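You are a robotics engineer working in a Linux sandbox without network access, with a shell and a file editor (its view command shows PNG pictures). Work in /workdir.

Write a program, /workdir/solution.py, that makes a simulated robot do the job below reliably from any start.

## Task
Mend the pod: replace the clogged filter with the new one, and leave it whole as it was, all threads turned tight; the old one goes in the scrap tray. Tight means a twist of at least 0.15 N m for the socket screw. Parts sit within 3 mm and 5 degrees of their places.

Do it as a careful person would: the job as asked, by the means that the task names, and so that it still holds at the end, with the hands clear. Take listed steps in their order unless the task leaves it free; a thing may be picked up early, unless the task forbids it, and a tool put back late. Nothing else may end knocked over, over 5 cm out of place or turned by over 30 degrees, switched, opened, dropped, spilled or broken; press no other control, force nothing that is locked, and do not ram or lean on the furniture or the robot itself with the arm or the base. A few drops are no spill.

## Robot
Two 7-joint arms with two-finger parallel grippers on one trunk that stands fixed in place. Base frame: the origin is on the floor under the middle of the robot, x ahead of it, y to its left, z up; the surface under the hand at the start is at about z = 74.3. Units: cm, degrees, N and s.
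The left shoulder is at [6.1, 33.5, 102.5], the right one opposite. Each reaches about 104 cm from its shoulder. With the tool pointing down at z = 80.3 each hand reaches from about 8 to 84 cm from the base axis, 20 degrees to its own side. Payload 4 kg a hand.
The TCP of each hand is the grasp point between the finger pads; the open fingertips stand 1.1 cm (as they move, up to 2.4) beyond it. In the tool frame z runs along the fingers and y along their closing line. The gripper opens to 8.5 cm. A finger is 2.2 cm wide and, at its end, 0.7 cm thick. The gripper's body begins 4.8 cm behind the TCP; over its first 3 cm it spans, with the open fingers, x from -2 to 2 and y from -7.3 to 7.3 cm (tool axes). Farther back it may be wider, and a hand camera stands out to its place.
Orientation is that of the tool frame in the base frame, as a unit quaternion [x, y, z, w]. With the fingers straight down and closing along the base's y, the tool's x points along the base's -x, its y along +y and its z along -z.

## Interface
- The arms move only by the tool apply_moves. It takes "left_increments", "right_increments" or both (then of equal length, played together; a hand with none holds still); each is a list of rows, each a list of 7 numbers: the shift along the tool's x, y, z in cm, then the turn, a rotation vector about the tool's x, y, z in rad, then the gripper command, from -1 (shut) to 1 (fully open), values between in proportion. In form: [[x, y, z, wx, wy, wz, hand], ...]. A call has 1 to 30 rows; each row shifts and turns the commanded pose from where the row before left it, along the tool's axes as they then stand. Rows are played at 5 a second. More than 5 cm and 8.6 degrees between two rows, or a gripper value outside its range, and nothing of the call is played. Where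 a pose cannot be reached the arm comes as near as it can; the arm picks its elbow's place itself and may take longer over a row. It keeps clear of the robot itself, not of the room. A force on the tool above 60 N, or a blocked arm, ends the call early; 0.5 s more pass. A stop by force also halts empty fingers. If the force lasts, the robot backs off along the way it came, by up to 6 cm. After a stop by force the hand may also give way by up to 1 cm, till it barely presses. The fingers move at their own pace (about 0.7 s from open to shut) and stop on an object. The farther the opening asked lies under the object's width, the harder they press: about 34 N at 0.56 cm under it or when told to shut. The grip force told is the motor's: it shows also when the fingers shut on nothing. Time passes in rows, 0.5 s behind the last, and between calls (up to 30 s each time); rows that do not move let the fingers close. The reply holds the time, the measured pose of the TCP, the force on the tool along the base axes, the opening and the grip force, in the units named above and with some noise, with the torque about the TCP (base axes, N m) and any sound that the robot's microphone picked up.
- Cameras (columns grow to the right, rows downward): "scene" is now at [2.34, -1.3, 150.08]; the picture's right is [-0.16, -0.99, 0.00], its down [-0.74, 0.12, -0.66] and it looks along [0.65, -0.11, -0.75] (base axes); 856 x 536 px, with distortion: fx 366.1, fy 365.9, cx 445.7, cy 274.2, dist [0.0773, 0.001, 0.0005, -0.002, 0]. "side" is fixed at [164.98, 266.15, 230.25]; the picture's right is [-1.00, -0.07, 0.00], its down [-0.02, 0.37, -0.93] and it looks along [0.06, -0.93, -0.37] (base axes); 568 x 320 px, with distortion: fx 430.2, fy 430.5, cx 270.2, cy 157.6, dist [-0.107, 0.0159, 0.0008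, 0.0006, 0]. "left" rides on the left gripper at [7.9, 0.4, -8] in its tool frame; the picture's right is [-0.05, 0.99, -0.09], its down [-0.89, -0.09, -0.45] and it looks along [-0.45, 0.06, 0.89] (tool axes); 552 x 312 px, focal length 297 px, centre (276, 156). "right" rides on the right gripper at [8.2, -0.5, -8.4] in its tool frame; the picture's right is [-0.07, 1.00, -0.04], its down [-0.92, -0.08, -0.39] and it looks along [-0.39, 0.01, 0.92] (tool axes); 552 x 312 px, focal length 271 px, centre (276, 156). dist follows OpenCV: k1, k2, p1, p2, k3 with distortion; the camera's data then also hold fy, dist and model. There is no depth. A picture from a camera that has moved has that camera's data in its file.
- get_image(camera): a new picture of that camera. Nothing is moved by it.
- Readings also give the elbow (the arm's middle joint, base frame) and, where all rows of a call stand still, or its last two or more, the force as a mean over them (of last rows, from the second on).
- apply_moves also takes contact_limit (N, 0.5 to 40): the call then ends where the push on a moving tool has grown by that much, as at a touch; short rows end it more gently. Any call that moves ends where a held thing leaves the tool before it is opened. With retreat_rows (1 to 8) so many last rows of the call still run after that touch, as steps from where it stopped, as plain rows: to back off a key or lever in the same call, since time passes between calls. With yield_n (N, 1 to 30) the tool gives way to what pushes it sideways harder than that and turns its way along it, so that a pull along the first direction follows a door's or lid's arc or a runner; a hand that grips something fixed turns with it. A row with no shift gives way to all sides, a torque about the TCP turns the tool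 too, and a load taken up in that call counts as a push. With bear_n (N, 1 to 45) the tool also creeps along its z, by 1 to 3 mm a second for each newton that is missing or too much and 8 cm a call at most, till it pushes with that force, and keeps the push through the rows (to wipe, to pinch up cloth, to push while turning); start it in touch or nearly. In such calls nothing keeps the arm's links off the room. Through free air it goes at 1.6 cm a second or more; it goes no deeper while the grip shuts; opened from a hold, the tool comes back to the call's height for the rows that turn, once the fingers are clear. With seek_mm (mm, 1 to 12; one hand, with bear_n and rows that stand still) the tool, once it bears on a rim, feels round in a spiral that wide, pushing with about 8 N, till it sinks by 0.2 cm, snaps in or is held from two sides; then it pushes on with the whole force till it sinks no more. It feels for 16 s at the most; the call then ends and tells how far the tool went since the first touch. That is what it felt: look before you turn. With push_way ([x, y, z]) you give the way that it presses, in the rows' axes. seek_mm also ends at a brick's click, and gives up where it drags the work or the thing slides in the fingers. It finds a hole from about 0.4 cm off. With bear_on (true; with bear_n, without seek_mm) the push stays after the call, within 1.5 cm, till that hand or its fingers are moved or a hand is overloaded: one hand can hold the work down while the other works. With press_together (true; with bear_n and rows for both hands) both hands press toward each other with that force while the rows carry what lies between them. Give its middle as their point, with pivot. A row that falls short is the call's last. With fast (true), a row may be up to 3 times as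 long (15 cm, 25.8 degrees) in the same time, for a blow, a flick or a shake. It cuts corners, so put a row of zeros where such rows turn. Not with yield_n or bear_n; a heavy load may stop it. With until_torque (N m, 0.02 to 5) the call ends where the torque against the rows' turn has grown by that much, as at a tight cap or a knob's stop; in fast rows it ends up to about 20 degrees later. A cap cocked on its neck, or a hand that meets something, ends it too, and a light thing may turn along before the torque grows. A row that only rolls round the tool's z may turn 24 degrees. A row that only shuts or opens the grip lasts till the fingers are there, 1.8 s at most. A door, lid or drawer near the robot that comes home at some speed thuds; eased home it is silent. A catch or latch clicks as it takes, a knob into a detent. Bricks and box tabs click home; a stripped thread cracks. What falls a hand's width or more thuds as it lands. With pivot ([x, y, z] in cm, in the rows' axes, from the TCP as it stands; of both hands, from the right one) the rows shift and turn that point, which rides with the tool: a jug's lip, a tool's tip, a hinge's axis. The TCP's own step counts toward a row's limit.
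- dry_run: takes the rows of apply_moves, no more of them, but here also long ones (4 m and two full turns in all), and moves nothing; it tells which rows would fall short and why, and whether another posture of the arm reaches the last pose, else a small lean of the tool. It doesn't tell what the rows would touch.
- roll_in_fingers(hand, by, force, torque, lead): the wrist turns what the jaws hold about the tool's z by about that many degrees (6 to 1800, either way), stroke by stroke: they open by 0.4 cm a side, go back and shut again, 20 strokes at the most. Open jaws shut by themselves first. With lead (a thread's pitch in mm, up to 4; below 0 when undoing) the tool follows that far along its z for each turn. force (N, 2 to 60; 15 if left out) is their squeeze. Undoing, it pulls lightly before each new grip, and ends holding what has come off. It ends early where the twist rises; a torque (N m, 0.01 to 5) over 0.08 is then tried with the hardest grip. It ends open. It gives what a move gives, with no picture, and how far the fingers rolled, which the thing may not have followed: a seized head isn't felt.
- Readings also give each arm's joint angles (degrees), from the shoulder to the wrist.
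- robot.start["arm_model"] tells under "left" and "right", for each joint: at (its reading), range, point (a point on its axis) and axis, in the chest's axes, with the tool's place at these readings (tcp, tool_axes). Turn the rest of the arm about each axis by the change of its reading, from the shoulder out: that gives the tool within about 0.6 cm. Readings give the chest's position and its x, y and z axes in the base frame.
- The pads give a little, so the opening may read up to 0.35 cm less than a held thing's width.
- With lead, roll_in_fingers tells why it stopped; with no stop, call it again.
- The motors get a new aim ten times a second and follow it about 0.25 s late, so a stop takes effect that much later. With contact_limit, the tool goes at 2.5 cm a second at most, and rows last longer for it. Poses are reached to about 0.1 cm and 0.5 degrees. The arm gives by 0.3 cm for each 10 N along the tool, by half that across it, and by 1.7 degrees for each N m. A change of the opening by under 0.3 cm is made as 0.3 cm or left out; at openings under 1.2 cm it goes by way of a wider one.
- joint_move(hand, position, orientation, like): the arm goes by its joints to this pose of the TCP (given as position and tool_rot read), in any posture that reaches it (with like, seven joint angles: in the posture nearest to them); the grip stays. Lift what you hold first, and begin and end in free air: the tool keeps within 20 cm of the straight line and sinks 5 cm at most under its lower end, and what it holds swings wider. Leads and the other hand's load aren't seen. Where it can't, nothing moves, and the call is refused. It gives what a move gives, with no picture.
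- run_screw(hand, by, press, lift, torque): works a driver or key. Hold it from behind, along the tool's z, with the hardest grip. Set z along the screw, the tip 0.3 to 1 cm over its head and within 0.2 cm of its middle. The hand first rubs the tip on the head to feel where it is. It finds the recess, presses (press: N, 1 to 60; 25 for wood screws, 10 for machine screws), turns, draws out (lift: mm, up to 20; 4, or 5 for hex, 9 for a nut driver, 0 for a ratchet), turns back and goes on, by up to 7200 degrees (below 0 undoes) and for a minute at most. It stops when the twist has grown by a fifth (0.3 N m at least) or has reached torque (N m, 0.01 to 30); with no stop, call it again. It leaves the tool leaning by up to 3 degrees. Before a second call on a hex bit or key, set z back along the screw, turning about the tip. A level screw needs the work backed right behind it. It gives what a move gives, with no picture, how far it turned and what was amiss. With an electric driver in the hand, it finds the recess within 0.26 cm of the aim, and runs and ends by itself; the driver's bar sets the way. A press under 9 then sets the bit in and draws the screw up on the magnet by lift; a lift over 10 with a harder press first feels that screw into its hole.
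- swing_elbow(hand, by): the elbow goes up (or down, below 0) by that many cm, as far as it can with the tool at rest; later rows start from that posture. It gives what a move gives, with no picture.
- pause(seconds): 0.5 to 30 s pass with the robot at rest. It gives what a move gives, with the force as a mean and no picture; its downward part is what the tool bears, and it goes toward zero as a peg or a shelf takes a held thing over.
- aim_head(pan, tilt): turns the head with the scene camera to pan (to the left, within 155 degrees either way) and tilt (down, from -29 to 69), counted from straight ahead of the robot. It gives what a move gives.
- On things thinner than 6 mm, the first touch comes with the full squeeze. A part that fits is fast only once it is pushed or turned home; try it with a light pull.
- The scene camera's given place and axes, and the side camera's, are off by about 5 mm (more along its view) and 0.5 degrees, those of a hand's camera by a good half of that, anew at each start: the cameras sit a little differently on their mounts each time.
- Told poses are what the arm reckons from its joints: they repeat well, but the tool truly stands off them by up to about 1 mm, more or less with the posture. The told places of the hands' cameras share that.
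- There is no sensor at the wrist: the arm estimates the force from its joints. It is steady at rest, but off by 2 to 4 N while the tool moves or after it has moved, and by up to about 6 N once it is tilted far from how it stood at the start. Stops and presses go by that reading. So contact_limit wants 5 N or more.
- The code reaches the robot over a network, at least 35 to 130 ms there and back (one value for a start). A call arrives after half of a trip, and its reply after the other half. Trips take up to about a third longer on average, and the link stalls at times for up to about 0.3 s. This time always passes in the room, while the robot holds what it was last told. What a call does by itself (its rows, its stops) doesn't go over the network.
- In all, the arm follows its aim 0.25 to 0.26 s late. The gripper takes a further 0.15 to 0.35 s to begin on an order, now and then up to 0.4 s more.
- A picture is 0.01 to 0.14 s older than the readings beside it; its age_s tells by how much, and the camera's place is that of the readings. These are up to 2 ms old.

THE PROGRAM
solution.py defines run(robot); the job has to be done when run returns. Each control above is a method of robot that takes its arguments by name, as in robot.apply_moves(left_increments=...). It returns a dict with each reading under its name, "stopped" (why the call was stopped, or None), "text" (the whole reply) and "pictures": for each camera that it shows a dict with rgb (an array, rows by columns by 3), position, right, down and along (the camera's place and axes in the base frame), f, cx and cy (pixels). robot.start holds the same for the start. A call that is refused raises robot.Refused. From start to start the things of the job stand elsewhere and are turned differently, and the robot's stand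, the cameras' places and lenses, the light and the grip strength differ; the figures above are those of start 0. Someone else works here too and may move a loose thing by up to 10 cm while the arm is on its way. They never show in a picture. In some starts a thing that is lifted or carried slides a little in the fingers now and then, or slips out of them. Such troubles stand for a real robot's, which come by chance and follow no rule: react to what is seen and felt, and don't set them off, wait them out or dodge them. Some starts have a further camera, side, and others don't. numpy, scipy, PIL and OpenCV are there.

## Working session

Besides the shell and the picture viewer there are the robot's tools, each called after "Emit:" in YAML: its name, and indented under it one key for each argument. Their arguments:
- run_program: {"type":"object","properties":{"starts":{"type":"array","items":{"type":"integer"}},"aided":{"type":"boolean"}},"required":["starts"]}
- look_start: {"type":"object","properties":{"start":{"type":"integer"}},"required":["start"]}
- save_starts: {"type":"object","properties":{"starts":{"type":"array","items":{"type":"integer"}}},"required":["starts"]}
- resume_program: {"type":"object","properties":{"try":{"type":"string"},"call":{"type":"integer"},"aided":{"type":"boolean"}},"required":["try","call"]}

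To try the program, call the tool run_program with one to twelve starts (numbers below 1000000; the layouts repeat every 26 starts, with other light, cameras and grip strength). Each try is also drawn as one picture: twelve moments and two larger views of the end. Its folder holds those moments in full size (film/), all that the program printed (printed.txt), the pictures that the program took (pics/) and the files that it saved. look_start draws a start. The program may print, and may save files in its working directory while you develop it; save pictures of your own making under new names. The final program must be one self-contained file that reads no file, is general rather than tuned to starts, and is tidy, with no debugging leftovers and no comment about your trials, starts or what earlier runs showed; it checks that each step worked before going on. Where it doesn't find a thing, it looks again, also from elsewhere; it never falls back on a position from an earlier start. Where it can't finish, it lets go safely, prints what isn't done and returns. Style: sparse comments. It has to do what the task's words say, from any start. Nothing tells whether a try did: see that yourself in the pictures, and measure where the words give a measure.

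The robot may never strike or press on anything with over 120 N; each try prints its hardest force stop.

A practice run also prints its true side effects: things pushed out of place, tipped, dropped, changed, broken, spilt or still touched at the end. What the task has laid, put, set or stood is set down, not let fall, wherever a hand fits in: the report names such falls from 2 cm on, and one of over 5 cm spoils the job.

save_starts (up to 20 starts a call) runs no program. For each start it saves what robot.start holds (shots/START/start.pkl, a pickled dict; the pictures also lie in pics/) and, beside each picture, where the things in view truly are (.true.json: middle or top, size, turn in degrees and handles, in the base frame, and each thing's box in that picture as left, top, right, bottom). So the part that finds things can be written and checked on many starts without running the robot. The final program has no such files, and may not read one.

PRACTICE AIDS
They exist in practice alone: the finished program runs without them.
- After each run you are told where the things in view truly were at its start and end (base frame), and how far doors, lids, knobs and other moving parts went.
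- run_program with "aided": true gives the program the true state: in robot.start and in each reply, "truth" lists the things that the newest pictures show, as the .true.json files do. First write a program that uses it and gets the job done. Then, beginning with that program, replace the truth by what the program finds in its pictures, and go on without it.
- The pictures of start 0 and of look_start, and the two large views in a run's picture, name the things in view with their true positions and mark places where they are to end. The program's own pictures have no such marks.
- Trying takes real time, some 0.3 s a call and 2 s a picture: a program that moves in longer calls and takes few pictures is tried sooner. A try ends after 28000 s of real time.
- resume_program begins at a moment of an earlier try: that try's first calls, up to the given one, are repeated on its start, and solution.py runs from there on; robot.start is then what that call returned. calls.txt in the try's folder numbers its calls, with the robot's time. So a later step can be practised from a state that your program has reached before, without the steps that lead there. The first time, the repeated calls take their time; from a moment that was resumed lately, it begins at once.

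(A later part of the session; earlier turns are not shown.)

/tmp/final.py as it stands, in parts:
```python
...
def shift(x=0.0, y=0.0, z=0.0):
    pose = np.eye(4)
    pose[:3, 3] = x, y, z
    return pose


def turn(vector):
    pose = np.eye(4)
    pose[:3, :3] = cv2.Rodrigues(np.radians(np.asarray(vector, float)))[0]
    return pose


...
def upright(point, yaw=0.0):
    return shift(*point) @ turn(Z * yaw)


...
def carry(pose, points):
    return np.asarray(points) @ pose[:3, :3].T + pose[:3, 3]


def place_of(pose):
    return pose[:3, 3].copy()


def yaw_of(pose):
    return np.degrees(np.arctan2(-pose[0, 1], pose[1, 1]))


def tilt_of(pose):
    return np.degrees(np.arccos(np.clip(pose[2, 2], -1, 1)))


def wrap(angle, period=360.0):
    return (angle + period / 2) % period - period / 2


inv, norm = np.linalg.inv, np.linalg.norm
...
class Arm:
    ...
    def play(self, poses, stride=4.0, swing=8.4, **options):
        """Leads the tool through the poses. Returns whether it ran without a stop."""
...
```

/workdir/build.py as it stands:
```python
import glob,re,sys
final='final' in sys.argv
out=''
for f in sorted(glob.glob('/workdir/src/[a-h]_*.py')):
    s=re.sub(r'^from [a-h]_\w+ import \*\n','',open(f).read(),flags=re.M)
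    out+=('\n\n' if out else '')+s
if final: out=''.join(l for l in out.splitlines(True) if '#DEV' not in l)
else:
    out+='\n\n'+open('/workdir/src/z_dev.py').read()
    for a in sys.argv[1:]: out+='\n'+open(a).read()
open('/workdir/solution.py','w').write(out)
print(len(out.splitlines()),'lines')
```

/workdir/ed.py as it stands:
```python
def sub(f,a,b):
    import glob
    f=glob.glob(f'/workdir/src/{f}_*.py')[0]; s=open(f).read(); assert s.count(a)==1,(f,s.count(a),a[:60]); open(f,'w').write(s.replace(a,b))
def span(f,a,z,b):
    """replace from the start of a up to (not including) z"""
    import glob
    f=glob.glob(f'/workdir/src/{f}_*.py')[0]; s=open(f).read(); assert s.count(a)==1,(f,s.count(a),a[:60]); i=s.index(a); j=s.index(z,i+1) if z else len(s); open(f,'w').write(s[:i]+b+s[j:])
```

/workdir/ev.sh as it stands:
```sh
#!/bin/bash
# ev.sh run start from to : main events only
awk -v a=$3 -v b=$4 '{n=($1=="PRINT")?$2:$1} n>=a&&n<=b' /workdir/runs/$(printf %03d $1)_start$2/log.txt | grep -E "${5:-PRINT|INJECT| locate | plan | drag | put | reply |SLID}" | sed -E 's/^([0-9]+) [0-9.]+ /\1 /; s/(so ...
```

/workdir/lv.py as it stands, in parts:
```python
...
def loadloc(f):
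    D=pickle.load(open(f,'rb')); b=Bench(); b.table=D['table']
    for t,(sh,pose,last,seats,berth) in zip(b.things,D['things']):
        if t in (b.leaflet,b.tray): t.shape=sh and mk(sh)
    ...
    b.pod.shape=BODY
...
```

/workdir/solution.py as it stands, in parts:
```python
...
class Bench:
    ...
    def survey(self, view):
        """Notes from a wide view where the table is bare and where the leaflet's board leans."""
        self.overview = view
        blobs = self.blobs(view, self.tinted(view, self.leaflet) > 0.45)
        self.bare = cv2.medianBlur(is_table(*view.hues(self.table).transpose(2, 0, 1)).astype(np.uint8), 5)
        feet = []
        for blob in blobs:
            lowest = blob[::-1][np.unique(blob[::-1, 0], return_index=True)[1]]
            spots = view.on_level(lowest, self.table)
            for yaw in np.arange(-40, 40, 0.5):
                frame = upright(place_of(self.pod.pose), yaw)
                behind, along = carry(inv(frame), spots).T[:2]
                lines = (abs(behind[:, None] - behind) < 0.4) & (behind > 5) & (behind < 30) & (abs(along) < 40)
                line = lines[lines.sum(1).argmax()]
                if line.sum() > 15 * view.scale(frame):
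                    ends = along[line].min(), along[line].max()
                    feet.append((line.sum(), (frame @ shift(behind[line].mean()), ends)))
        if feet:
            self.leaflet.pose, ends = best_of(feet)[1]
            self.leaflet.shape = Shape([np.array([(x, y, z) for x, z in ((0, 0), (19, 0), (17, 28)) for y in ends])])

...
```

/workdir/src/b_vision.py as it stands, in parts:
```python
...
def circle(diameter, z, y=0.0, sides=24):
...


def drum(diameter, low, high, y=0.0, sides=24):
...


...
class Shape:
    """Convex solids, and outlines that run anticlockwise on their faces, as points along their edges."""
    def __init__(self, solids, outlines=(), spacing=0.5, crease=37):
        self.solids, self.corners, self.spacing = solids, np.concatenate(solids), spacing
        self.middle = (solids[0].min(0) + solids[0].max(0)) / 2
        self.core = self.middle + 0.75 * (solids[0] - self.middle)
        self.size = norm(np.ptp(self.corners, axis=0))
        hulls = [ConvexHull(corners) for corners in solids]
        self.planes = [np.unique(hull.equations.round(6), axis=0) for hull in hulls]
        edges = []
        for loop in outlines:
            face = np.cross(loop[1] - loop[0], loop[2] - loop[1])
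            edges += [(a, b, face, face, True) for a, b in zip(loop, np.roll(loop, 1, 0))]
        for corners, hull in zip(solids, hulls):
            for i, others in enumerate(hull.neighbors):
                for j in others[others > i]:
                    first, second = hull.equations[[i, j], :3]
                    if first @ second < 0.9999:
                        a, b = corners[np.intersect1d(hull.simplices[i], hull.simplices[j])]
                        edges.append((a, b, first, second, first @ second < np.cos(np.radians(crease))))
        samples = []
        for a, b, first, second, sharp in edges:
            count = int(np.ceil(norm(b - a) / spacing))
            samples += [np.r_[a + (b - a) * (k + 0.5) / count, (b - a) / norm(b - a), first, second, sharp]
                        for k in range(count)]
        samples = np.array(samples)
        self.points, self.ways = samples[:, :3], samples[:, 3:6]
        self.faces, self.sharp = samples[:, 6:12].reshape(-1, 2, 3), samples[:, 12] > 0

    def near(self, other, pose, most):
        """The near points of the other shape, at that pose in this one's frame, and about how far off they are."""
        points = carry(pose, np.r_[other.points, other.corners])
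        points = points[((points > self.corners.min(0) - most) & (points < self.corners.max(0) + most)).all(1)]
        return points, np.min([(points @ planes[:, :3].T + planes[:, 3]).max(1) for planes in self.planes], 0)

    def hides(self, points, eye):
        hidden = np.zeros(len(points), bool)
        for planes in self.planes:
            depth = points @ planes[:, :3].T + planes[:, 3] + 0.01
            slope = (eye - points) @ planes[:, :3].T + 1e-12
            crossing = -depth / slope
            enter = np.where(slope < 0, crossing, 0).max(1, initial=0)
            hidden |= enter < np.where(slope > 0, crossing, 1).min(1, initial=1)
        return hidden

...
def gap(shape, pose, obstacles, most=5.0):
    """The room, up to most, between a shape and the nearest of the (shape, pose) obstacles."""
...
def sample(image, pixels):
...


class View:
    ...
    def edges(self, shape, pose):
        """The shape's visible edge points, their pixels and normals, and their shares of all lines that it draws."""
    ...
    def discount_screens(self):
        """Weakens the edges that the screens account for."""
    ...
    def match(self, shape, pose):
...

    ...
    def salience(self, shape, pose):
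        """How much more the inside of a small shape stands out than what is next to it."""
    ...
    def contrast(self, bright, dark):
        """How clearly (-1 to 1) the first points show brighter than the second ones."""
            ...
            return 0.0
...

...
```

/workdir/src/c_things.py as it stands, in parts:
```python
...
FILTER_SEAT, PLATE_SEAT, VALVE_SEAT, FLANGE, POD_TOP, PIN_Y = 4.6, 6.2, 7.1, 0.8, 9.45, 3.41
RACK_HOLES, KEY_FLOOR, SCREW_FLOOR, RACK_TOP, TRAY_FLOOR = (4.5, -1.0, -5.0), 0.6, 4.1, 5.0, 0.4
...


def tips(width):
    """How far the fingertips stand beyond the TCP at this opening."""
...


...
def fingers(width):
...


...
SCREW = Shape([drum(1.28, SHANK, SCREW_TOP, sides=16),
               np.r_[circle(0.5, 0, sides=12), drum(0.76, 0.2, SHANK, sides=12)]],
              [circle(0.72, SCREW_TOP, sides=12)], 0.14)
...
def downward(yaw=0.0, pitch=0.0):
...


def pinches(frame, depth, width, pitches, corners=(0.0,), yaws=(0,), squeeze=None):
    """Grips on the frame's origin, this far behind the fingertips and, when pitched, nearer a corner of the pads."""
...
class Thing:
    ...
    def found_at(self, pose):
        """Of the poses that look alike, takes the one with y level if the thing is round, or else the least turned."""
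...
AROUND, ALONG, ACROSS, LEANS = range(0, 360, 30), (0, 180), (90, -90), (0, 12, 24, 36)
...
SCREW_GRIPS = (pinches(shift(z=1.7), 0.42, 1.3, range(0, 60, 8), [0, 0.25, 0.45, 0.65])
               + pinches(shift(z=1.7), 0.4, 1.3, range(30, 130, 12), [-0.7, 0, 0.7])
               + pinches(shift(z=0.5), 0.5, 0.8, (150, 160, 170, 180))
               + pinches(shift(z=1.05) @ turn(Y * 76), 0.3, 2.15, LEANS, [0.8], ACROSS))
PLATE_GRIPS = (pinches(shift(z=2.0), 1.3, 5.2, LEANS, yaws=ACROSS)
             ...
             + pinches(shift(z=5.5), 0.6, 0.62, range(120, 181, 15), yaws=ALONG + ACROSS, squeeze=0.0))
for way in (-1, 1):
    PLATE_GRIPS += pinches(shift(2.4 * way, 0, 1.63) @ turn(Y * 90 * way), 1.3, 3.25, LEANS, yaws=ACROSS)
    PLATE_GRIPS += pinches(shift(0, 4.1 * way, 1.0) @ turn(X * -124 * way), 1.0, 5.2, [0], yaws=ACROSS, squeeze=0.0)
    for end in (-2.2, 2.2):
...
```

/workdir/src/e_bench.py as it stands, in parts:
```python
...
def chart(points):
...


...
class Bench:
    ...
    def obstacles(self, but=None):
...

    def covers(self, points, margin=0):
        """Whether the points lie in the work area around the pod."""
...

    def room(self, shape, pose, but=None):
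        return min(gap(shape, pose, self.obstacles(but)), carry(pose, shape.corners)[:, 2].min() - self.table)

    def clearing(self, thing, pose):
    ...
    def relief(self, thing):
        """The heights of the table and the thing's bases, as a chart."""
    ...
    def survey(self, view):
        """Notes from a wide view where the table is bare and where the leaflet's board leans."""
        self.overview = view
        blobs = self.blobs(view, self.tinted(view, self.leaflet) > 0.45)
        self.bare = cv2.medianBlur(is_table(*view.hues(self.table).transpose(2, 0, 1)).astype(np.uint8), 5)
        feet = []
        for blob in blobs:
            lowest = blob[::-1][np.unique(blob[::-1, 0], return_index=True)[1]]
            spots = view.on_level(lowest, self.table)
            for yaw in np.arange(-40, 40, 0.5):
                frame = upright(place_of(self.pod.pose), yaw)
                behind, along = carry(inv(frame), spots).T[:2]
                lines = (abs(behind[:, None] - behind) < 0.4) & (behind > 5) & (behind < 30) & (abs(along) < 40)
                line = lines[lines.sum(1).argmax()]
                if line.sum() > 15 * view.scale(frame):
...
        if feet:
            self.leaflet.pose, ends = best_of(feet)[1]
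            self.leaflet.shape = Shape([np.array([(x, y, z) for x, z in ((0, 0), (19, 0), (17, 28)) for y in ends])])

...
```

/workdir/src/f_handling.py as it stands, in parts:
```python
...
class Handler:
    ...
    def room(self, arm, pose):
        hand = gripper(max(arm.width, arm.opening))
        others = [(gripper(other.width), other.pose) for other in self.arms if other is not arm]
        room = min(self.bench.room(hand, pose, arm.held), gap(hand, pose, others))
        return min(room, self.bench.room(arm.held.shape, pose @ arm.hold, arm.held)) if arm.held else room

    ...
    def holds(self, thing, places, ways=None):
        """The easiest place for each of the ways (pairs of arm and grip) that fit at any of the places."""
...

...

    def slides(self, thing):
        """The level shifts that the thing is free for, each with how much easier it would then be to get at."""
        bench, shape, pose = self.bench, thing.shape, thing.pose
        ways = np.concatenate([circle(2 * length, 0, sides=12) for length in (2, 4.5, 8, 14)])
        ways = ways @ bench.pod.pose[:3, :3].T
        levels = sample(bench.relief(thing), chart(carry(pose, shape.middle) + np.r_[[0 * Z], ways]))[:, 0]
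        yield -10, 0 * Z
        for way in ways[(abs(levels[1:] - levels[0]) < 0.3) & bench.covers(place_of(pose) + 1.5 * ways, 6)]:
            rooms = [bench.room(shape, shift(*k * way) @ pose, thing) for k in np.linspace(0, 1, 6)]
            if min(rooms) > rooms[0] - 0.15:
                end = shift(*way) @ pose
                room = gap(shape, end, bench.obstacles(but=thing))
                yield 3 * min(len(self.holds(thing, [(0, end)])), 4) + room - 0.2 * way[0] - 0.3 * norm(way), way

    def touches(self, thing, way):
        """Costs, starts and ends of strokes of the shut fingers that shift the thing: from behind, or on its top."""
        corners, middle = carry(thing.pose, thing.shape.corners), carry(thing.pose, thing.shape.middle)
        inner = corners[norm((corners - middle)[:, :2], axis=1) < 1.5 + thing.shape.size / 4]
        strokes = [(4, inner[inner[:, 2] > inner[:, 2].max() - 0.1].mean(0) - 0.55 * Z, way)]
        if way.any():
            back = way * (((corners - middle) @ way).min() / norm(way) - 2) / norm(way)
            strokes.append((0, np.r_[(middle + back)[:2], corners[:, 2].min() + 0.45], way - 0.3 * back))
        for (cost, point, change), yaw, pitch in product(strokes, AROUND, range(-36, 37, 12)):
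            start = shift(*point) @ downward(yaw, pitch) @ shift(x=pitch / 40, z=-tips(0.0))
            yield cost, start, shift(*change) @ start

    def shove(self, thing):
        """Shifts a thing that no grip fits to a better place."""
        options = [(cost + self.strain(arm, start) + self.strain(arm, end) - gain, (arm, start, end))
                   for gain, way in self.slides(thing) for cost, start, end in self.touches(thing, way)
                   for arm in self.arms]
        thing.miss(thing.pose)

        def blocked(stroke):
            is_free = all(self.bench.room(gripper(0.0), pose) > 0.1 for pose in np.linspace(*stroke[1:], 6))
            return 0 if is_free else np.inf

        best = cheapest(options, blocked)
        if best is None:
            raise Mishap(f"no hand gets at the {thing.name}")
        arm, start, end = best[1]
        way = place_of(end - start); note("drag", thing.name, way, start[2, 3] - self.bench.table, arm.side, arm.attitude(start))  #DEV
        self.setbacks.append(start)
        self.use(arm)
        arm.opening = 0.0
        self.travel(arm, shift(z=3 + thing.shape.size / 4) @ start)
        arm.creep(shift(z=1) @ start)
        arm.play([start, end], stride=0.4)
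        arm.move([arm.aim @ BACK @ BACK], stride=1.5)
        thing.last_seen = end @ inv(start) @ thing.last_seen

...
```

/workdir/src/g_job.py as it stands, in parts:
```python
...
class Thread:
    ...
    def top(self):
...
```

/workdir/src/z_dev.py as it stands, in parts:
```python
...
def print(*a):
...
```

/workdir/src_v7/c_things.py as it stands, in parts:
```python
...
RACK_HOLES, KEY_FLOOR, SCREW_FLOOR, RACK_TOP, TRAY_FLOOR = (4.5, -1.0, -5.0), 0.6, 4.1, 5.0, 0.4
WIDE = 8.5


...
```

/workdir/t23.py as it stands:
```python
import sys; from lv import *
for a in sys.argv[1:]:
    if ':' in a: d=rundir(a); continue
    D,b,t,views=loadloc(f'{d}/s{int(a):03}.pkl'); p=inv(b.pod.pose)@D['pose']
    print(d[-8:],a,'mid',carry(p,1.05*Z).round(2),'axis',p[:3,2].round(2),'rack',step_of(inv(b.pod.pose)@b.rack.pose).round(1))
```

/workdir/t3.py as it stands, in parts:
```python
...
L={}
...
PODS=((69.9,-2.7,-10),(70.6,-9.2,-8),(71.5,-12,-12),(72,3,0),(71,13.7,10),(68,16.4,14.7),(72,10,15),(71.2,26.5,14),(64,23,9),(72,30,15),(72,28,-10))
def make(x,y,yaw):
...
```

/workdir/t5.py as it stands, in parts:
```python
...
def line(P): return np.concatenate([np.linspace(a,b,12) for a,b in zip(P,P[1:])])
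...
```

```bash
cd /workdir && export OMP_NUM_THREADS=1 OPENBLAS_NUM_THREADS=1; python3 - <<'E'
from ed import *
sub('e','''                    ends = along[line].min(), along[line].max()
''','''                    ends = np.add([along[line].min(), along[line].max()] * 2, (0, 0, LEAFLET_WIDTH, -LEAFLET_WIDTH))
''')
sub('e','''                    feet.append((line.sum(), (frame @ shift(behind[line].mean()), ends)))''','''                    feet.append((line.sum(), (frame @ shift(behind[line].mean()), (min(ends), max(ends)))))''')
sub('c','''WIDE = 8.5
''','''LEAFLET_WIDTH, WIDE = 46, 8.5
''')
E
cat > t25.py <<'E'
"""t25.py name from to : planner on parts that lie close to the pod or the rack"""
from t3 import *
def wallcase(a):
    name,seed=a; rng=np.random.default_rng(seed)
    pod=PODS[(0,1,3,4,5,5,6,7,8,8)[rng.integers(10)]]; h,b,P=make(*pod); t0=time.process_time()
    t=b.screws[0] if name=='screw' else getattr(b,name)
    if name in('valve','new'): b.plate.pose=P@shift(-17,-11)
    if name=='valve': b.new.pose=P@shift(z=FILTER_SEAT)
    goals=[(0,dict(screw=P@shift(0,6.32,6.2),valve=P@shift(z=VALVE_SEAT),new=P@shift(z=FILTER_SEAT))[name])]
    rel=b.relief(t)
    while 1:
        xy=rng.uniform((-6,-15 if rng.random()<.3 or name!='screw' else 3),(6,21 if name=='screw' else 15)); yaw=rng.uniform(-180,180)
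        if rng.random()<.5: yaw=rng.integers(4)*90+rng.normal()*12
        rest=t.rests[rng.choice(4,p=(.05,.55,.3,.1))] if len(t.rests)==4 else t.rests[rng.choice(3,p=(.2,.6,.2))]
        z=sample(rel,chart(carry(P,[(*xy,0)])))[0,0]-b.table
        if min(abs(z-k) for k in (0,1.95,5,6.2,7,9.45))>.02: continue
        pose=P@upright((*xy,z),yaw)@rest
        if z>0 and (sample(rel,chart(carry(pose,t.shape.corners)))[:,0]<z+b.table-.3).mean()>.25: continue
        walls=[(Shape([s],spacing=.5),p) for sh,p in b.obstacles(t) for s in sh.solids if carry(p,s)[:,2].max()>z+b.table+.3 and sh is not b.leaflet.shape]
        g=gap(t.shape,pose,walls)
        if -0.08<g<(0.15 if seed%2 else 1.5): break
    t.last_seen=goals[0][1]; t.found_at(pose); L['out']=f"{seed} {pod[0]:.0f},{pod[1]:.0f} {xy.round(1)} z{z:.0f} y{wrap(yaw):.0f} t{tilt_of(pose):.0f} g{g:.1f}: "
    if len(a)>2 or HOOK: return h,b,P,t,goals
    for _ in range(8):
        plan=h.plan(t,goals)
        if not plan:
            was=t.pose
            try: h.shove(t)
            except Done:
                p=shift(*L['way'])@was; drop=carry(p,t.shape.corners)[:,2].min()-sample(rel,chart(carry(p,[t.shape.middle])))[0,0]
                L['out']+=f'fall{drop:.0f} '*int(drop>1); t.found_at(shift(z=-drop*(drop>1))@p); continue
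            except Mishap: L['out']+='NONE '; break
        if plan[2] is goals: break
        g=L['goal']; t.last_seen=g; t.found_at(g)
        for before,after in t.tumbles:
            if abs(before[2,:3]-t.pose[2,:3]).max()<.02: t.found_at(t.pose@inv(before)@after)
    else: L['out']+='LOOP '
    return L['out']+f'{time.process_time()-t0:.0f}s'
HOOK=[]
if __name__=='__main__':
    from multiprocessing import Pool
    with Pool(2) as p: R=list(p.imap(wallcase,[(sys.argv[1],k) for k in range(*map(int,sys.argv[2:]))]))
    open(f't25_{sys.argv[1]}.txt','w').write('\n'.join(R)+'\n')
    bad=[r for r in R if 'NONE' in r or 'LOOP' in r]; print(len(R),'cases',sum('drag' in r for r in R),'shoved',len(bad),'bad'); print('\n'.join(bad))
E
time timeout 570 python3 t25.py screw 0 80
```

```text
real	9m30.008s
user	0m0.493s
sys	0m0.115s
```

```bash
cd /workdir && export OMP_NUM_THREADS=1 OPENBLAS_NUM_THREADS=1; pkill -f t25.py; timeout 200 python3 - <<'E'
import cProfile,pstats,time
from t25 import *
pr=cProfile.Profile(); pr.enable()
for k in range(4): print(wallcase(('screw',k)),flush=True)
pr.disable(); pstats.Stats(pr).sort_stats('cumtime').print_stats(14)
E
```

```text
0 64,23 [ -5.5 -14.4] z0 y113 t90 g1.1: l0>14:t76 l34>42:t0 l0>0:t0 45s
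1 68,16 [-4.3 20.1] z0 y174 t76 g0.1: NONE 16s
2 64,23 [-2.7  8.7] z2 y86 t90 g-0.0: NONE 7s
3 64,23 [ 2.9 20. ] z0 y123 t90 g0.1: NONE 12s
         57476357 function calls (57476339 primitive calls) in 80.894 seconds

   Ordered by: cumulative time
   List reduced from 264 to 14 due to restriction <14>

   ncalls  tottime  percall  cumtime  percall filename:lineno(function)
        4    0.016    0.004   80.894   20.223 /workdir/t25.py:3(wallcase)
      398    0.064    0.000   65.327    0.164 /workdir/src/f_handling.py:275(holds)
    38896    0.783    0.000   65.191    0.002 /workdir/src/f_handling.py:270(easiest)
    38899    0.088    0.000   59.756    0.002 /workdir/src/f_handling.py:7(cheapest)
    63792    0.142    0.000   57.185    0.001 /workdir/src/e_bench.py:88(room)
    63877    1.066    0.000   56.661    0.001 /workdir/src/b_vision.py:75(gap)
   436882   14.518    0.000   50.365    0.000 /workdir/src/b_vision.py:53(near)
    42966    0.077    0.000   49.445    0.001 /workdir/src/f_handling.py:273(<lambda>)
    42966    0.233    0.000   49.368    0.001 /workdir/src/f_handling.py:257(cramp)
        6    0.003    0.000   46.680    7.780 /workdir/src/f_handling.py:281(plan)
        3    0.019    0.006   33.164   11.055 /workdir/src/f_handling.py:323(shove)
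  3836104   24.171    0.000   24.171    0.000 {method 'reduce' of 'numpy.ufunc' objects}
       65    0.005    0.000   19.074    0.293 /workdir/src/f_handling.py:297(slides)
   571608    0.589    0.000   18.205    0.000 /workdir/src/f_handling.py:250(strain)
```

```bash
cd /workdir && export OMP_NUM_THREADS=1 OPENBLAS_NUM_THREADS=1; python3 - <<'E'
from ed import *
sub('b','''        self.size = norm(np.ptp(self.corners, axis=0))
''','''        self.low, self.high = self.corners.min(0), self.corners.max(0)
        self.size = norm(self.high - self.low)
''')
span('b','        points = carry(pose, np.r_[other.points, other.corners])','    def hides(','''        corners = carry(pose, other.corners)
        if (corners.max(0) < self.low - most).any() or (corners.min(0) > self.high + most).any():
            return corners[:0], np.zeros(0)
        points = np.concatenate([carry(pose, other.points), corners])
        points = points[((points > self.low - most) & (points < self.high + most)).all(1)]
        return points, np.min([(planes[:, :3] @ points.T + planes[:, 3:]).max(0) for planes in self.planes], 0)

''')
sub('e','''    def room(self, shape, pose, but=None):
        return min(gap(shape, pose, self.obstacles(but)), carry(pose, shape.corners)[:, 2].min() - self.table)
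''','''    def room(self, shape, pose, but=None, most=0.5):
        height = carry(pose, shape.corners)[:, 2].min() - self.table
        return min(gap(shape, pose, self.obstacles(but), most), height) if height > -0.3 else height
''')
sub('f','''        room = min(self.bench.room(hand, pose, arm.held), gap(hand, pose, others))
        return min(room, self.bench.room(arm.held.shape, pose @ arm.hold, arm.held)) if arm.held else room''','''        room = min(self.bench.room(hand, pose, arm.held, 5), gap(hand, pose, others))
        return min(room, self.bench.room(arm.held.shape, pose @ arm.hold, arm.held, 5)) if arm.held else room''')
span('f','    def slides(self','    def shove(self','''    def slides(self, thing):
        """The level shifts that the thing is free for, each with how much easier it would then be to get at."""
        bench, shape, pose = self.bench, thing.shape, thing.pose
        ways = np.concatenate([circle(2 * length, 0, sides=12) for length in (2, 4.5, 8, 14)])
        ways = ways @ bench.pod.pose[:3, :3].T
        levels = sample(bench.relief(thing), chart(carry(pose, shape.middle) + np.r_[[0 * Z], ways]))[:, 0]
        yield -10, 0 * Z
        for way, fall in zip(ways, levels[0] - levels[1:]):
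            rooms = [bench.room(shape, shift(*k * way) @ pose, thing) for k in np.linspace(0, 1, 6)]
            if fall > -0.3 and min(rooms) > rooms[0] - 0.15 and bench.covers(place_of(pose) + 1.5 * way, 6):
                end = shift(*way - fall * Z) @ pose
                ease = 3 * min(len(self.holds(thing, [(0, end)])), 4) + gap(shape, end, bench.obstacles(but=thing))
                yield ease - 0.2 * way[0] - 0.3 * norm(way) - 3 * fall, way

    def touches(self, thing, way):
        """Costs, starts and ends of strokes of the shut fingers that shift the thing: from behind, or on its top."""
        corners, middle = carry(thing.pose, thing.shape.corners), carry(thing.pose, thing.shape.middle)
        inner, floor = corners[norm((corners - middle)[:, :2], axis=1) < 1.5 + thing.shape.size / 4], min(corners[:, 2])
        strokes = [(4, inner[inner[:, 2] > inner[:, 2].max() - 0.1].mean(0) - 0.55 * Z, way)]
        if way.any():
            back = way * (((corners - middle) @ way).min() / norm(way) - 2) / norm(way)
            strokes.append((0, np.r_[(middle + back)[:2], floor + 0.3], way - 0.3 * back))
        for (cost, point, change), yaw, pitch, corner in product(strokes, AROUND, range(-36, 37, 18), (-0.8, 0, 0.8)):
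            start = upright(point, yaw + yaw_of(self.bench.pod.pose)) @ downward(0, pitch) @ shift(corner, 0, -tips(0))
            lift = max(0, floor + 0.25 - carry(start, fingers(0).corners)[:, 2].min())
            yield cost + abs(corner) + 3 * lift, shift(z=lift) @ start, shift(*change + lift * Z) @ start

''')
sub('c','''               + pinches(shift(z=0.5), 0.5, 0.8, (150, 160, 170, 180))
''','''               + pinches(shift(z=0.5), 0.5, 0.8, (150, 165, 180), [-0.65, 0])
''')
sub('c','''for way in (-1, 1):
''','''for way in (-1, 1):
    SCREW_GRIPS += pinches(shift(0, 0.7 * way, 1.05) @ turn(Y * 83), 0.3, 2.15, [0], yaws=ACROSS)
''')
E
timeout 300 python3 - <<'E'
import cProfile,pstats,time
from t25 import *
pr=cProfile.Profile(); pr.enable()
for k in range(4): print(wallcase(('screw',k)),flush=True)
pr.disable(); pstats.Stats(pr).sort_stats('cumtime').print_stats(10)
E
```

```text
0 64,23 [ -5.5 -14.4] z0 y113 t90 g1.1: l0>14:t76 l34>42:t0 l0>0:t0 23s
1 68,16 [-4.3 20.1] z0 y174 t76 g0.1: drag15 l0>0:t76 l34>42:t0 l0>0:t0 34s
2 64,23 [-2.7  8.7] z2 y86 t90 g-0.0: drag9 fall2 l12>2:t76 l34>42:t0 l0>0:t0 36s
3 64,23 [ 2.9 20. ] z0 y123 t90 g0.1: drag3 l12>2:t76 l34>42:t0 l0>0:t0 30s
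         116037117 function calls (116037099 primitive calls) in 125.301 seconds

   Ordered by: cumulative time
   List reduced from 262 to 10 due to restriction <10>

   ncalls  tottime  percall  cumtime  percall filename:lineno(function)
        4    0.023    0.006  125.300   31.325 /workdir/t25.py:3(wallcase)
     1431    0.154    0.000  107.322    0.075 /workdir/src/f_handling.py:275(holds)
   114753    2.530    0.000  106.906    0.001 /workdir/src/f_handling.py:270(easiest)
       15    0.010    0.001   97.264    6.484 /workdir/src/f_handling.py:281(plan)
  1804716    2.006    0.000   64.354    0.000 /workdir/src/f_handling.py:250(strain)
  1221614   12.878    0.000   61.050    0.000 /workdir/src/d_arm.py:121(strain)
   114756    0.229    0.000   53.949    0.000 /workdir/src/f_handling.py:7(cheapest)
   149445    0.240    0.000   50.383    0.000 /workdir/src/f_handling.py:273(<lambda>)
   149445    0.707    0.000   50.143    0.000 /workdir/src/f_handling.py:257(cramp)
   200397    0.349    0.000   45.188    0.000 /workdir/src/e_bench.py:88(room)
```

```bash
cd /workdir && export OMP_NUM_THREADS=1 OPENBLAS_NUM_THREADS=1; (python3 t25.py screw 0 80; python3 t25.py valve 0 40; python3 t25.py new 0 40) > t25.out 2>&1; cat t25.out
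```

```text
Still running in the background as job /tmp/bash_jobs.1000/7a584f128116 (pid 14116).
```

```bash
cd /workdir && cat t25.out; grep drag t25_screw.txt | sed -E 's/ [lr][0-9]+>[0-9]+:t[0-9]+/ ./g' | cut -d' ' -f3- | head -50
```

```text
80 cases 42 shoved 7 bad
11 71,-9 [5.4 7.4] z0 y-47 t90 g0.0: NONE 4s
23 70,-3 [3.4 6. ] z2 y3 t180 g0.1: NONE 5s
28 72,10 [3.2 3.6] z2 y-90 t180 g-0.1: NONE 5s
32 64,23 [-1.5  8.8] z2 y67 t180 g0.6: drag3 fall2 NONE 15s
38 72,3 [-0.2  5.4] z7 y-154 t90 g-0.1: drag3 fall2 NONE 12s
46 68,16 [3.3 4.2] z2 y90 t90 g0.0: NONE 7s
77 70,-3 [ 5.1 11.8] z0 y79 t76 g0.1: NONE 4s
40 cases 23 shoved 0 bad

40 cases 6 shoved 0 bad

[-4.3 20.1] z0 y174 t76 g0.1: drag15 . . . 24s
[-2.7  8.7] z2 y86 t90 g-0.0: drag9 fall2 . . . 25s
[ 2.9 20. ] z0 y123 t90 g0.1: drag3 . . . 21s
[-0.7 -5.6] z7 y26 t76 g0.1: drag3 . . . 22s
[3.3 7.1] z2 y-72 t0 g0.1: drag9 fall2 . 15s
[-5.1  3.1] z0 y-115 t76 g-0.1: drag8 . . 11s
[5.2 5.6] z0 y78 t90 g0.2: drag5 . . . 18s
[-4.9  3.4] z0 y64 t76 g0.0: drag8 . . 12s
[ 2.4 18.5] z0 y51 t90 g0.2: drag3 drag3 . . . 21s
[ 3.3 18.6] z0 y12 t76 g0.1: drag5 . . . 23s
[ 2.3 -9.4] z2 y69 t180 g1.1: drag2 . . . 23s
[-5.4 13. ] z0 y116 t76 g0.2: drag15 . . 9s
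[-5.2 10.7] z0 y113 t90 g0.0: drag8 . . . 23s
[-3.3  4.6] z2 y96 t0 g0.1: drag5 . 16s
[-4.8 -4.8] z0 y144 t180 g-0.0: drag8 . . . 25s
[-2.4 13.6] z0 y174 t76 g-0.1: drag9 . . 8s
[-1.5  8.8] z2 y67 t180 g0.6: drag3 fall2 NONE 15s
[4.9 7.6] z0 y89 t76 g0.1: drag9 . . 8s
[-0.3 13.6] z0 y-78 t0 g-0.0: drag15 . 11s
[-1.6 13.6] z0 y-14 t76 g0.1: drag16 . . 7s
[-0.2  5.4] z7 y-154 t90 g-0.1: drag3 fall2 NONE 12s
[5.1 4.8] z0 y-131 t90 g0.1: drag9 . . . 19s
[5.3 4.1] z0 y69 t76 g0.2: drag15 . . . 21s
[-0.1 17.8] z0 y-100 t76 g0.0: drag15 . . 7s
[ 2.2 13.7] z0 y-6 t180 g0.1: drag15 . . . 22s
[ -5.3 -10.7] z0 y162 t76 g0.0: drag9 . . . 25s
[-5.  11.4] z0 y58 t90 g0.1: drag5 . . . 21s
[ 0.2 15.5] z0 y55 t76 g1.1: drag15 . . 6s
[-1.2  8.9] z2 y78 t76 g0.1: drag15 fall2 . . 11s
[ -5.3 -11.6] z0 y172 t76 g0.1: drag9 . . . 22s
[-2.  -8.2] z2 y-6 t180 g-0.0: drag2 . . . 21s
[-1.3  8.8] z2 y100 t90 g-0.0: drag2 . . . 20s
[ 2.5 14.4] z0 y108 t76 g0.3: drag15 . . 8s
[3.  7.9] z2 y-70 t76 g0.1: drag2 . . 10s
[-5.2  8.7] z0 y-102 t90 g0.2: drag8 . . . 23s
[-1.2  8.7] z2 y-126 t76 g0.1: drag3 . . . 20s
[-0.4 18.4] z0 y18 t76 g-0.1: drag14 . . 8s
[-3.4 14.1] z0 y-117 t76 g0.1: drag9 . . 8s
[ 5.  10.6] z0 y129 t76 g0.0: drag9 . . . 21s
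[4.8 6.9] z0 y-106 t76 g0.0: drag9 . . . 21s
[-1.8 -8.2] z2 y-165 t0 g-0.1: drag2 . 16s
[-4.9  6.2] z0 y145 t180 g0.1: drag5 . . . 22s
```

```bash
cd /workdir && export OMP_NUM_THREADS=1 OPENBLAS_NUM_THREADS=1; python3 - <<'E'
from ed import *
sub('f','''        for (cost, point, change), yaw, pitch, corner in product(strokes, AROUND, range(-36, 37, 18), (-0.8, 0, 0.8)):''','''        pitches = -34, -18, -9, 0, 9, 18, 34
        for (cost, point, change), yaw, pitch, corner in product(strokes, AROUND, pitches, (-0.8, 0, 0.8)):''')
sub('f','arm.play([start, end], stride=0.4)','arm.play([start, end], stride=0.4, contact_limit=35)')
E
timeout 500 python3 - <<'E'
from t25 import *
from multiprocessing import Pool
with Pool(2) as p: print(*p.map(wallcase,[('screw',k) for k in (11,23,28,32,38,46,77)]),sep='\n')
E
python3 build.py inject_s.py; python3 -c "import solution"
```

```text
11 71,-9 [5.4 7.4] z0 y-47 t90 g0.0: NONE 4s
23 70,-3 [3.4 6. ] z2 y3 t180 g0.1: NONE 6s
28 72,10 [3.2 3.6] z2 y-90 t180 g-0.1: NONE 6s
32 64,23 [-1.5  8.8] z2 y67 t180 g0.6: drag3 fall2 NONE 19s
38 72,3 [-0.2  5.4] z7 y-154 t90 g-0.1: drag3 fall2 NONE 14s
46 68,16 [3.3 4.2] z2 y90 t90 g0.0: NONE 8s
77 70,-3 [ 5.1 11.8] z0 y79 t76 g0.1: NONE 5s
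2062 lines
```

Emit:
run_program:
  starts: [106,115,116,117,130,131,133,135]
  aided: true

```text
start 106: the program ran to its end; ended at 2091 s after 1147 calls; force stops 0; side effects: none; picture: runs/042_start106/film.png
truly, at the start (base frame, cm): new filter middle [79.1, -7.3, 76.2], turned 169.0 degrees; suction plate middle [68.0, 16.4, 82.5], turned -75.0 degrees; socket screw middle [66.4, 22.5, 81.4], turned -75.0 degrees; socket screw middle [69.6, 10.3, 81.4], turned -75.0 degrees; scrap tray top [68.5, -17.6, 75.1], turned -71.0 degrees; tee handle hex key middle [59.8, 45.8, 81.0], turned -75.0 degrees; scrap tray middle [68.5, -17.6, 76.2], turned -71.0 degrees
truly, at the end (base frame, cm): new filter middle [68.1, 16.4, 80.8], turned -146.0 degrees; suction plate middle [68.0, 16.4, 82.5], turned -76.0 degrees; socket screw middle [66.4, 22.5, 81.4], turned 32.0 degrees; socket screw middle [69.6, 10.3, 81.4], turned 129.0 degrees; clogged filter middle [68.5, -17.6, 76.6], turned -101.0 degrees; scrap tray top [68.5, -17.5, 75.1], turned -71.0 degrees; tee handle hex key middle [59.8, 45.7, 81.0], turned -75.0 degrees
Trying again: the socket screw slipped out of the fingers.
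Trying again: the socket screw slipped out of the fingers.
Trying again: the socket screw slipped out of the fingers.
Trying again: the socket screw slipped out of the fingers.
Trying again: the socket screw slipped out of the fingers.
Trying again: the socket screw is not where it should be.
Trying again: the key has shifted in the fingers.
The pod is mended.
t 2090.5 calls 1147 cpu 495

start 115: the program ran to its end; ended at 1600 s after 1049 calls; force stops 0; side effects: none; picture: runs/042_start115/film.png
truly, at the start (base frame, cm): new filter middle [76.3, 19.4, 75.8], turned -56.0 degrees; suction plate middle [70.0, 16.6, 82.2], turned -84.0 degrees; socket screw middle [69.4, 22.9, 81.1], turned -84.0 degrees; socket screw middle [70.6, 10.3, 81.1], turned -84.0 degrees; scrap tray top [67.3, -16.3, 74.7], turned -66.0 degrees; tee handle hex key middle [66.5, 46.9, 80.6], turned -84.0 degrees; scrap tray middle [67.3, -16.3, 75.8], turned -66.0 degrees
truly, at the end (base frame, cm): new filter middle [70.0, 16.6, 80.4], turned -109.0 degrees; suction plate middle [70.0, 16.6, 82.2], turned -84.0 degrees; socket screw middle [69.4, 22.9, 81.1], turned -41.0 degrees; socket screw middle [70.6, 10.3, 81.1], turned 66.0 degrees; clogged filter middle [67.3, -16.3, 76.2], turned -96.0 degrees; scrap tray top [67.4, -16.3, 74.7], turned -66.0 degrees; tee handle hex key middle [66.4, 46.9, 80.6], turned -85.0 degrees
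Trying again: the socket screw slipped out of the fingers.
Trying again: the socket screw slipped out of the fingers.
Trying again: the socket screw slipped out of the fingers.
Trying again: the socket screw slipped out of the fingers.
Trying again: the key has shifted in the fingers.
Trying again: the key has shifted in the fingers.
The pod is mended.
t 1600.1 calls 1049 cpu 191

start 116: the program ran to its end; ended at 1657 s after 1015 calls; force stops 0; side effects: none; picture: runs/042_start116/film.png
truly, at the start (base frame, cm): new filter middle [61.0, -4.9, 76.4], turned 66.0 degrees; suction plate middle [67.3, 13.7, 82.7], turned -83.0 degrees; socket screw middle [66.5, 20.0, 81.6], turned -83.0 degrees; socket screw middle [68.2, 7.5, 81.6], turned -83.0 degrees; scrap tray top [67.4, -20.4, 75.3], turned -125.0 degrees; tee handle hex key middle [62.9, 43.9, 81.2], turned -83.0 degrees; scrap tray middle [67.4, -20.4, 76.5], turned -125.0 degrees
truly, at the end (base frame, cm): new filter middle [67.4, 13.7, 81.0], turned 44.0 degrees; suction plate middle [67.4, 13.7, 82.7], turned -83.0 degrees; socket screw middle [66.5, 20.0, 81.6], turned -142.0 degrees; socket screw middle [68.2, 7.5, 81.6], turned -167.0 degrees; clogged filter middle [67.5, -20.5, 76.8], turned -95.0 degrees; scrap tray top [67.4, -20.4, 75.3], turned -125.0 degrees; tee handle hex key middle [62.9, 43.9, 81.2], turned -82.0 degrees
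Trying again: the socket screw slipped out of the fingers.
Trying again: the socket screw slipped out of the fingers.
Trying again: the socket screw slipped out of the fingers.
Trying again: the socket screw slipped out of the fingers.
The pod is mended.
t 1657.2 calls 1015 cpu 207

start 117: the program ran to its end; ended at 1596 s after 993 calls; force stops 0; side effects: none; picture: runs/042_start117/film.png
truly, at the start (base frame, cm): new filter middle [81.6, 16.9, 76.1], turned 172.0 degrees; suction plate middle [71.2, 26.4, 82.5], turned -76.0 degrees; socket screw middle [69.7, 32.6, 81.4], turned -76.0 degrees; socket screw middle [72.7, 20.3, 81.4], turned -76.0 degrees; scrap tray top [56.5, 10.4, 75.1], turned -139.0 degrees; tee handle hex key middle [63.4, 56.0, 80.9], turned -76.0 degrees; scrap tray middle [56.5, 10.4, 76.2], turned -139.0 degrees
truly, at the end (base frame, cm): suction plate middle [71.2, 26.4, 82.5], turned -76.0 degrees; socket screw middle [69.7, 32.6, 81.4], turned -13.0 degrees; socket screw middle [72.7, 20.3, 81.4], turned -23.0 degrees; clogged filter middle [56.5, 10.3, 76.6], turned -48.0 degrees; scrap tray top [56.5, 10.4, 75.1], turned -139.0 degrees; tee handle hex key middle [63.4, 56.1, 81.0], turned -76.0 degrees
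Trying again: the key has shifted in the fingers.
Trying again: the socket screw slipped out of the fingers.
Trying again: the socket screw slipped out of the fingers.
Trying again: the socket screw slipped out of the fingers.
Trying again: the socket screw slipped out of the fingers.
Trying again: the key has shifted in the fingers.
The pod is mended.
t 1595.8 calls 993 cpu 174

start 130: the program ran to its end; ended at 1925 s after 1367 calls; force stops 0; side effects: none; picture: runs/042_start130/film.png
truly, at the start (base frame, cm): new filter middle [67.8, -27.1, 75.8], turned -43.0 degrees; suction plate middle [69.9, -2.7, 82.1], turned -100.0 degrees; socket screw middle [71.0, 3.5, 81.0], turned -100.0 degrees; socket screw middle [68.8, -8.9, 81.0], turned -100.0 degrees; scrap tray top [58.6, -19.1, 74.7], turned 148.0 degrees; tee handle hex key middle [74.6, 27.4, 80.6], turned -100.0 degrees; scrap tray middle [58.6, -19.1, 75.7], turned 148.0 degrees
truly, at the end (base frame, cm): new filter middle [70.0, -2.8, 80.4], turned 5.0 degrees; suction plate middle [69.9, -2.7, 82.1], turned -100.0 degrees; socket screw middle [71.0, 3.5, 81.0], turned 12.0 degrees; socket screw middle [68.8, -8.9, 81.0], turned 5.0 degrees; clogged filter middle [58.7, -19.1, 76.2], turned -121.0 degrees; scrap tray top [58.6, -19.1, 74.7], turned 148.0 degrees
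Trying again: the key has shifted in the fingers.
Trying again: the socket screw slipped out of the fingers.
Trying again: the socket screw slipped out of the fingers.
Trying again: the socket screw slipped out of the fingers.
Trying again: the socket screw slipped out of the fingers.
Trying again: the socket screw slipped out of the fingers.
Trying again: the key has shifted in the fingers.
The pod is mended.
t 1924.7 calls 1367 cpu 183

start 131: the program ran to its end; ended at 1535 s after 946 calls; force stops 0; side effects: none; picture: runs/042_start131/film.png
truly, at the start (base frame, cm): new filter middle [59.8, 8.7, 75.5], turned -35.0 degrees; suction plate middle [67.3, 20.3, 81.9], turned -82.0 degrees; socket screw middle [66.4, 26.5, 80.8], turned -82.0 degrees; socket screw middle [68.2, 14.0, 80.8], turned -82.0 degrees; scrap tray top [65.8, -14.7, 74.4], turned -69.0 degrees; tee handle hex key middle [62.6, 50.4, 80.3], turned -82.0 degrees; scrap tray middle [65.8, -14.7, 75.6], turned -69.0 degrees
truly, at the end (base frame, cm): new filter middle [67.4, 20.2, 80.1], turned -58.0 degrees; suction plate middle [67.3, 20.2, 81.9], turned -82.0 degrees; socket screw middle [66.4, 26.5, 80.8], turned 49.0 degrees; socket screw middle [68.2, 14.0, 80.8], turned -113.0 degrees; clogged filter middle [65.8, -14.7, 75.9], turned -69.0 degrees; scrap tray top [65.8, -14.7, 74.4], turned -69.0 degrees; tee handle hex key middle [62.6, 50.5, 80.3], turned -82.0 degrees
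Trying again: the socket screw slipped out of the fingers.
Trying again: the socket screw slipped out of the fingers.
Trying again: the socket screw slipped out of the fingers.
Trying again: the socket screw cannot be put there as it is held.
The pod is mended.
t 1534.8 calls 946 cpu 196

start 133: the program ran to its end; ended at 1347 s after 910 calls; force stops 0; side effects: none; picture: runs/042_start133/film.png
truly, at the start (base frame, cm): new filter middle [69.1, -10.5, 75.7], turned -29.0 degrees; suction plate middle [66.4, 15.2, 82.1], turned -82.0 degrees; socket screw middle [65.6, 21.4, 81.0], turned -82.0 degrees; socket screw middle [67.2, 8.9, 81.0], turned -82.0 degrees; scrap tray top [56.5, -6.4, 74.6], turned -88.0 degrees; scrap tray middle [56.5, -6.4, 75.7], turned -88.0 degrees; tee handle hex key middle [61.9, 45.3, 80.5], turned -82.0 degrees
truly, at the end (base frame, cm): new filter middle [66.4, 15.1, 80.3], turned -52.0 degrees; suction plate middle [66.4, 15.1, 82.1], turned -83.0 degrees; socket screw middle [65.6, 21.4, 81.0], turned 67.0 degrees; socket screw middle [67.2, 8.9, 81.0], turned -153.0 degrees; clogged filter middle [56.6, -6.4, 76.1], turned -58.0 degrees; scrap tray top [56.5, -6.4, 74.6], turned -88.0 degrees; tee handle hex key middle [61.9, 45.4, 80.5], turned -82.0 degrees
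Trying again: the socket screw slipped out of the fingers.
Trying again: the socket screw slipped out of the fingers.
Trying again: the socket screw slipped out of the fingers.
Trying again: the socket screw slipped out of the fingers.
The pod is mended.
t 1347.3 calls 910 cpu 158

start 135: the program ran to its end; ended at 3408 s after 1506 calls; force stops 0; side effects: none; picture: runs/042_start135/film.png
truly, at the start (base frame, cm): new filter middle [71.4, 29.8, 75.8], turned -138.0 degrees; suction plate middle [70.9, 13.7, 82.1], turned -80.0 degrees; socket screw middle [69.7, 19.9, 81.0], turned -80.0 degrees; socket screw middle [72.0, 7.5, 81.0], turned -80.0 degrees; scrap tray top [73.8, -19.4, 74.7], turned -95.0 degrees; tee handle hex key middle [65.0, 43.6, 80.6], turned -80.0 degrees; scrap tray middle [73.8, -19.4, 75.8], turned -95.0 degrees
truly, at the end (base frame, cm): new filter middle [70.9, 13.7, 80.4], turned -159.0 degrees; suction plate middle [70.9, 13.7, 82.1], turned -80.0 degrees; socket screw middle [72.0, 7.5, 81.0], turned -61.0 degrees; clogged filter middle [73.8, -19.4, 76.2], turned -125.0 degrees; scrap tray top [73.8, -19.3, 74.7], turned -95.0 degrees; tee handle hex key middle [65.0, 43.5, 80.6], turned -80.0 degrees
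Trying again: the socket screw slipped out of the fingers.
Trying again: no hand gets at the socket screw.
Trying again: no hand gets at the socket screw.
Trying again: no hand gets at the socket screw.
Trying again: the socket screw is not where it should be.
Trying again: the socket screw slipped out of the fingers.
The pod is mended.
t 3408.1 calls 1506 cpu 1359
```

```bash
cd /workdir; cp -r src src_v8; grep -c " drag " runs/042_*/log.txt | sed 's/.*start//' | tr '\n' ' '; echo; for s in 135; do echo == $s; W=110 ./ev.sh 42 $s 0 2000 "PRINT|INJECT| locate | drag " | awk '/INJECT/{n++} n>0' | awk '/ loc /{if($4+0<0.36 && k++>1) next} /PRINT/{k=0} {print}' | head -36; done
```

```text
106/log.txt:1 115/log.txt:0 116/log.txt:2 117/log.txt:1 130/log.txt:0 131/log.txt:1 133/log.txt:1 135/log.txt:2 
== 135
261 INJECT screw move [-.08 14 7.55] .70
PRINT 261 socket screw slipped out of the fingers.
268 loc screw .43 ERR [-.00 -.00 .03] tilt 76/75 #43
274 loc screw .40 ERR [-.02 -.04 .03] tilt 76/75 #44
282 loc screw .46 ERR [-.00 -.02 .03] tilt 76/75 #46
307 loc screw .18 ERR [-36 -2.76 .10] tilt 90/75 #56
317 loc screw .46 ERR [.00 -.01 .03] tilt 76/75 #59
330 loc screw .25 ERR [3.94 -4.60 -4.72] tilt 76/0 #63
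337 loc screw .48 ERR [-.01 -.03 .27] tilt 76/75 #64
343 loc screw .42 ERR [.02 -.04 .03] tilt 76/75 #65
PRINT 343 Trying again: no hand gets at the screw.
350 loc screw .47 ERR [-.01 -.01 .03] tilt 76/75 #66
358 loc screw .47 ERR [.00 -.00 .03] tilt 76/75 #68
379 loc screw .22 ERR [24 7.57 .10] tilt 90/75 #76
393 loc screw .43 ERR [.01 -.00 .03] tilt 76/75 #81
406 loc screw .28 ERR [-36 -67 -6.21] tilt 15/0 #85
419 loc screw .39 ERR [.01 .01 .03] tilt 76/75 #87
PRINT 425 Trying again: no hand gets at the screw.
432 loc screw .34 ERR [.33 .13 .49] tilt .0/75 #89
438 loc screw .34 ERR [.02 -.03 .03] tilt 76/75 #90
PRINT 507 Trying again: no hand gets at the screw.
514 loc screw .30 ERR [.46 .27 .08] tilt 168/75 #112
522 loc screw .32 ERR [.65 .26 .46] tilt 152/75 #114
PRINT 617 socket screw is not where it should be.
624 loc screw .32 ERR [-37 -3.63 .49] tilt .0/75 #139
639 loc screw .32 ERR [.01 -.01 .03] tilt 76/75 #144
655 loc screw .36 ERR [.55 1.00 -.09] tilt 53/75 #148
713 drag screw [-14 -2.57 .00] 3.31 left [[1.60 -8.86 .00] -4.83 15]
743 loc screw .44 ERR [-.17 -.12 .10] tilt 90/75 #168
777 loc screw .43 ERR [-.13 -.07 .10] tilt 90/75 #179
805 loc screw .48 ERR [-.16 -.12 .10] tilt 90/75 #186
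811 drag screw [-14 -2.57 .00] 3.24 left [[-1.60 8.86 .00] -3.14 13]
822 loc screw .75 ERR [.02 .01 -.07] tilt 76/76 #188
846 loc screw .76 ERR [-.01 -.02 -.07] tilt 76/76 #192
876 INJECT screw move [-.15 3.33 11] .70
PRINT 876 socket screw slipped out of the fingers.
```

```bash
cd /workdir && export OMP_NUM_THREADS=1 OPENBLAS_NUM_THREADS=1; python3 t23.py 42:135 44 64 148 186; python3 lv.py 42:135 44 186 s=3 crop=400x280 c=3; python3 - <<'E'
from lv import *
for n in (44,186):
    D,b,t,views=loadloc(f'runs/042_start135/s{n:03}.pkl'); p=D['pose']
    for v in views:
        v.screens=v.hands+b.obstacles(but=t); m0=v.match(SCREW,p); v.discount_screens()
        print(n,round(m0,2),round(v.match(SCREW,p),2),round(float(v.salience(SCREW,p)),2),round(v.edges(SCREW,p)[3].sum(),2),round(float(v.contrast(carry(p, drum(0.7, 1.5, 1.9)), carry(p, drum(0.4, 0.4, 0.8)))),2))
E
```

```text
start135 44 mid [ 0.78 15.12  0.59] axis [0.93 0.28 0.24] rack [-0.4 25.9  0.   0.   0.   0. ]
start135 64 mid [ 0.79 15.12  0.82] axis [0.94 0.24 0.24] rack [-0.4 25.9  0.   0.   0.   0. ]
start135 148 mid [ 1.53 16.04  0.47] axis [-0.07 -0.81  0.59] rack [-0.4 25.9  0.   0.   0.   0. ]
start135 186 mid [ 0.18 14.83  0.65] axis [0.97 0.25 0.  ] rack [-0.4 25.9  0.   0.   0.   0. ]
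44 0.32 0.29 0.29 1.0 0.9
44 0.35 0.29 0.21 1.0 0.91
44 0.41 0.32 0.29 1.0 0.94
186 0.32 0.32 0.28 1.0 0.89
186 0.44 0.44 0.27 1.0 0.97
186 0.38 0.3 0.37 1.0 0.85
```

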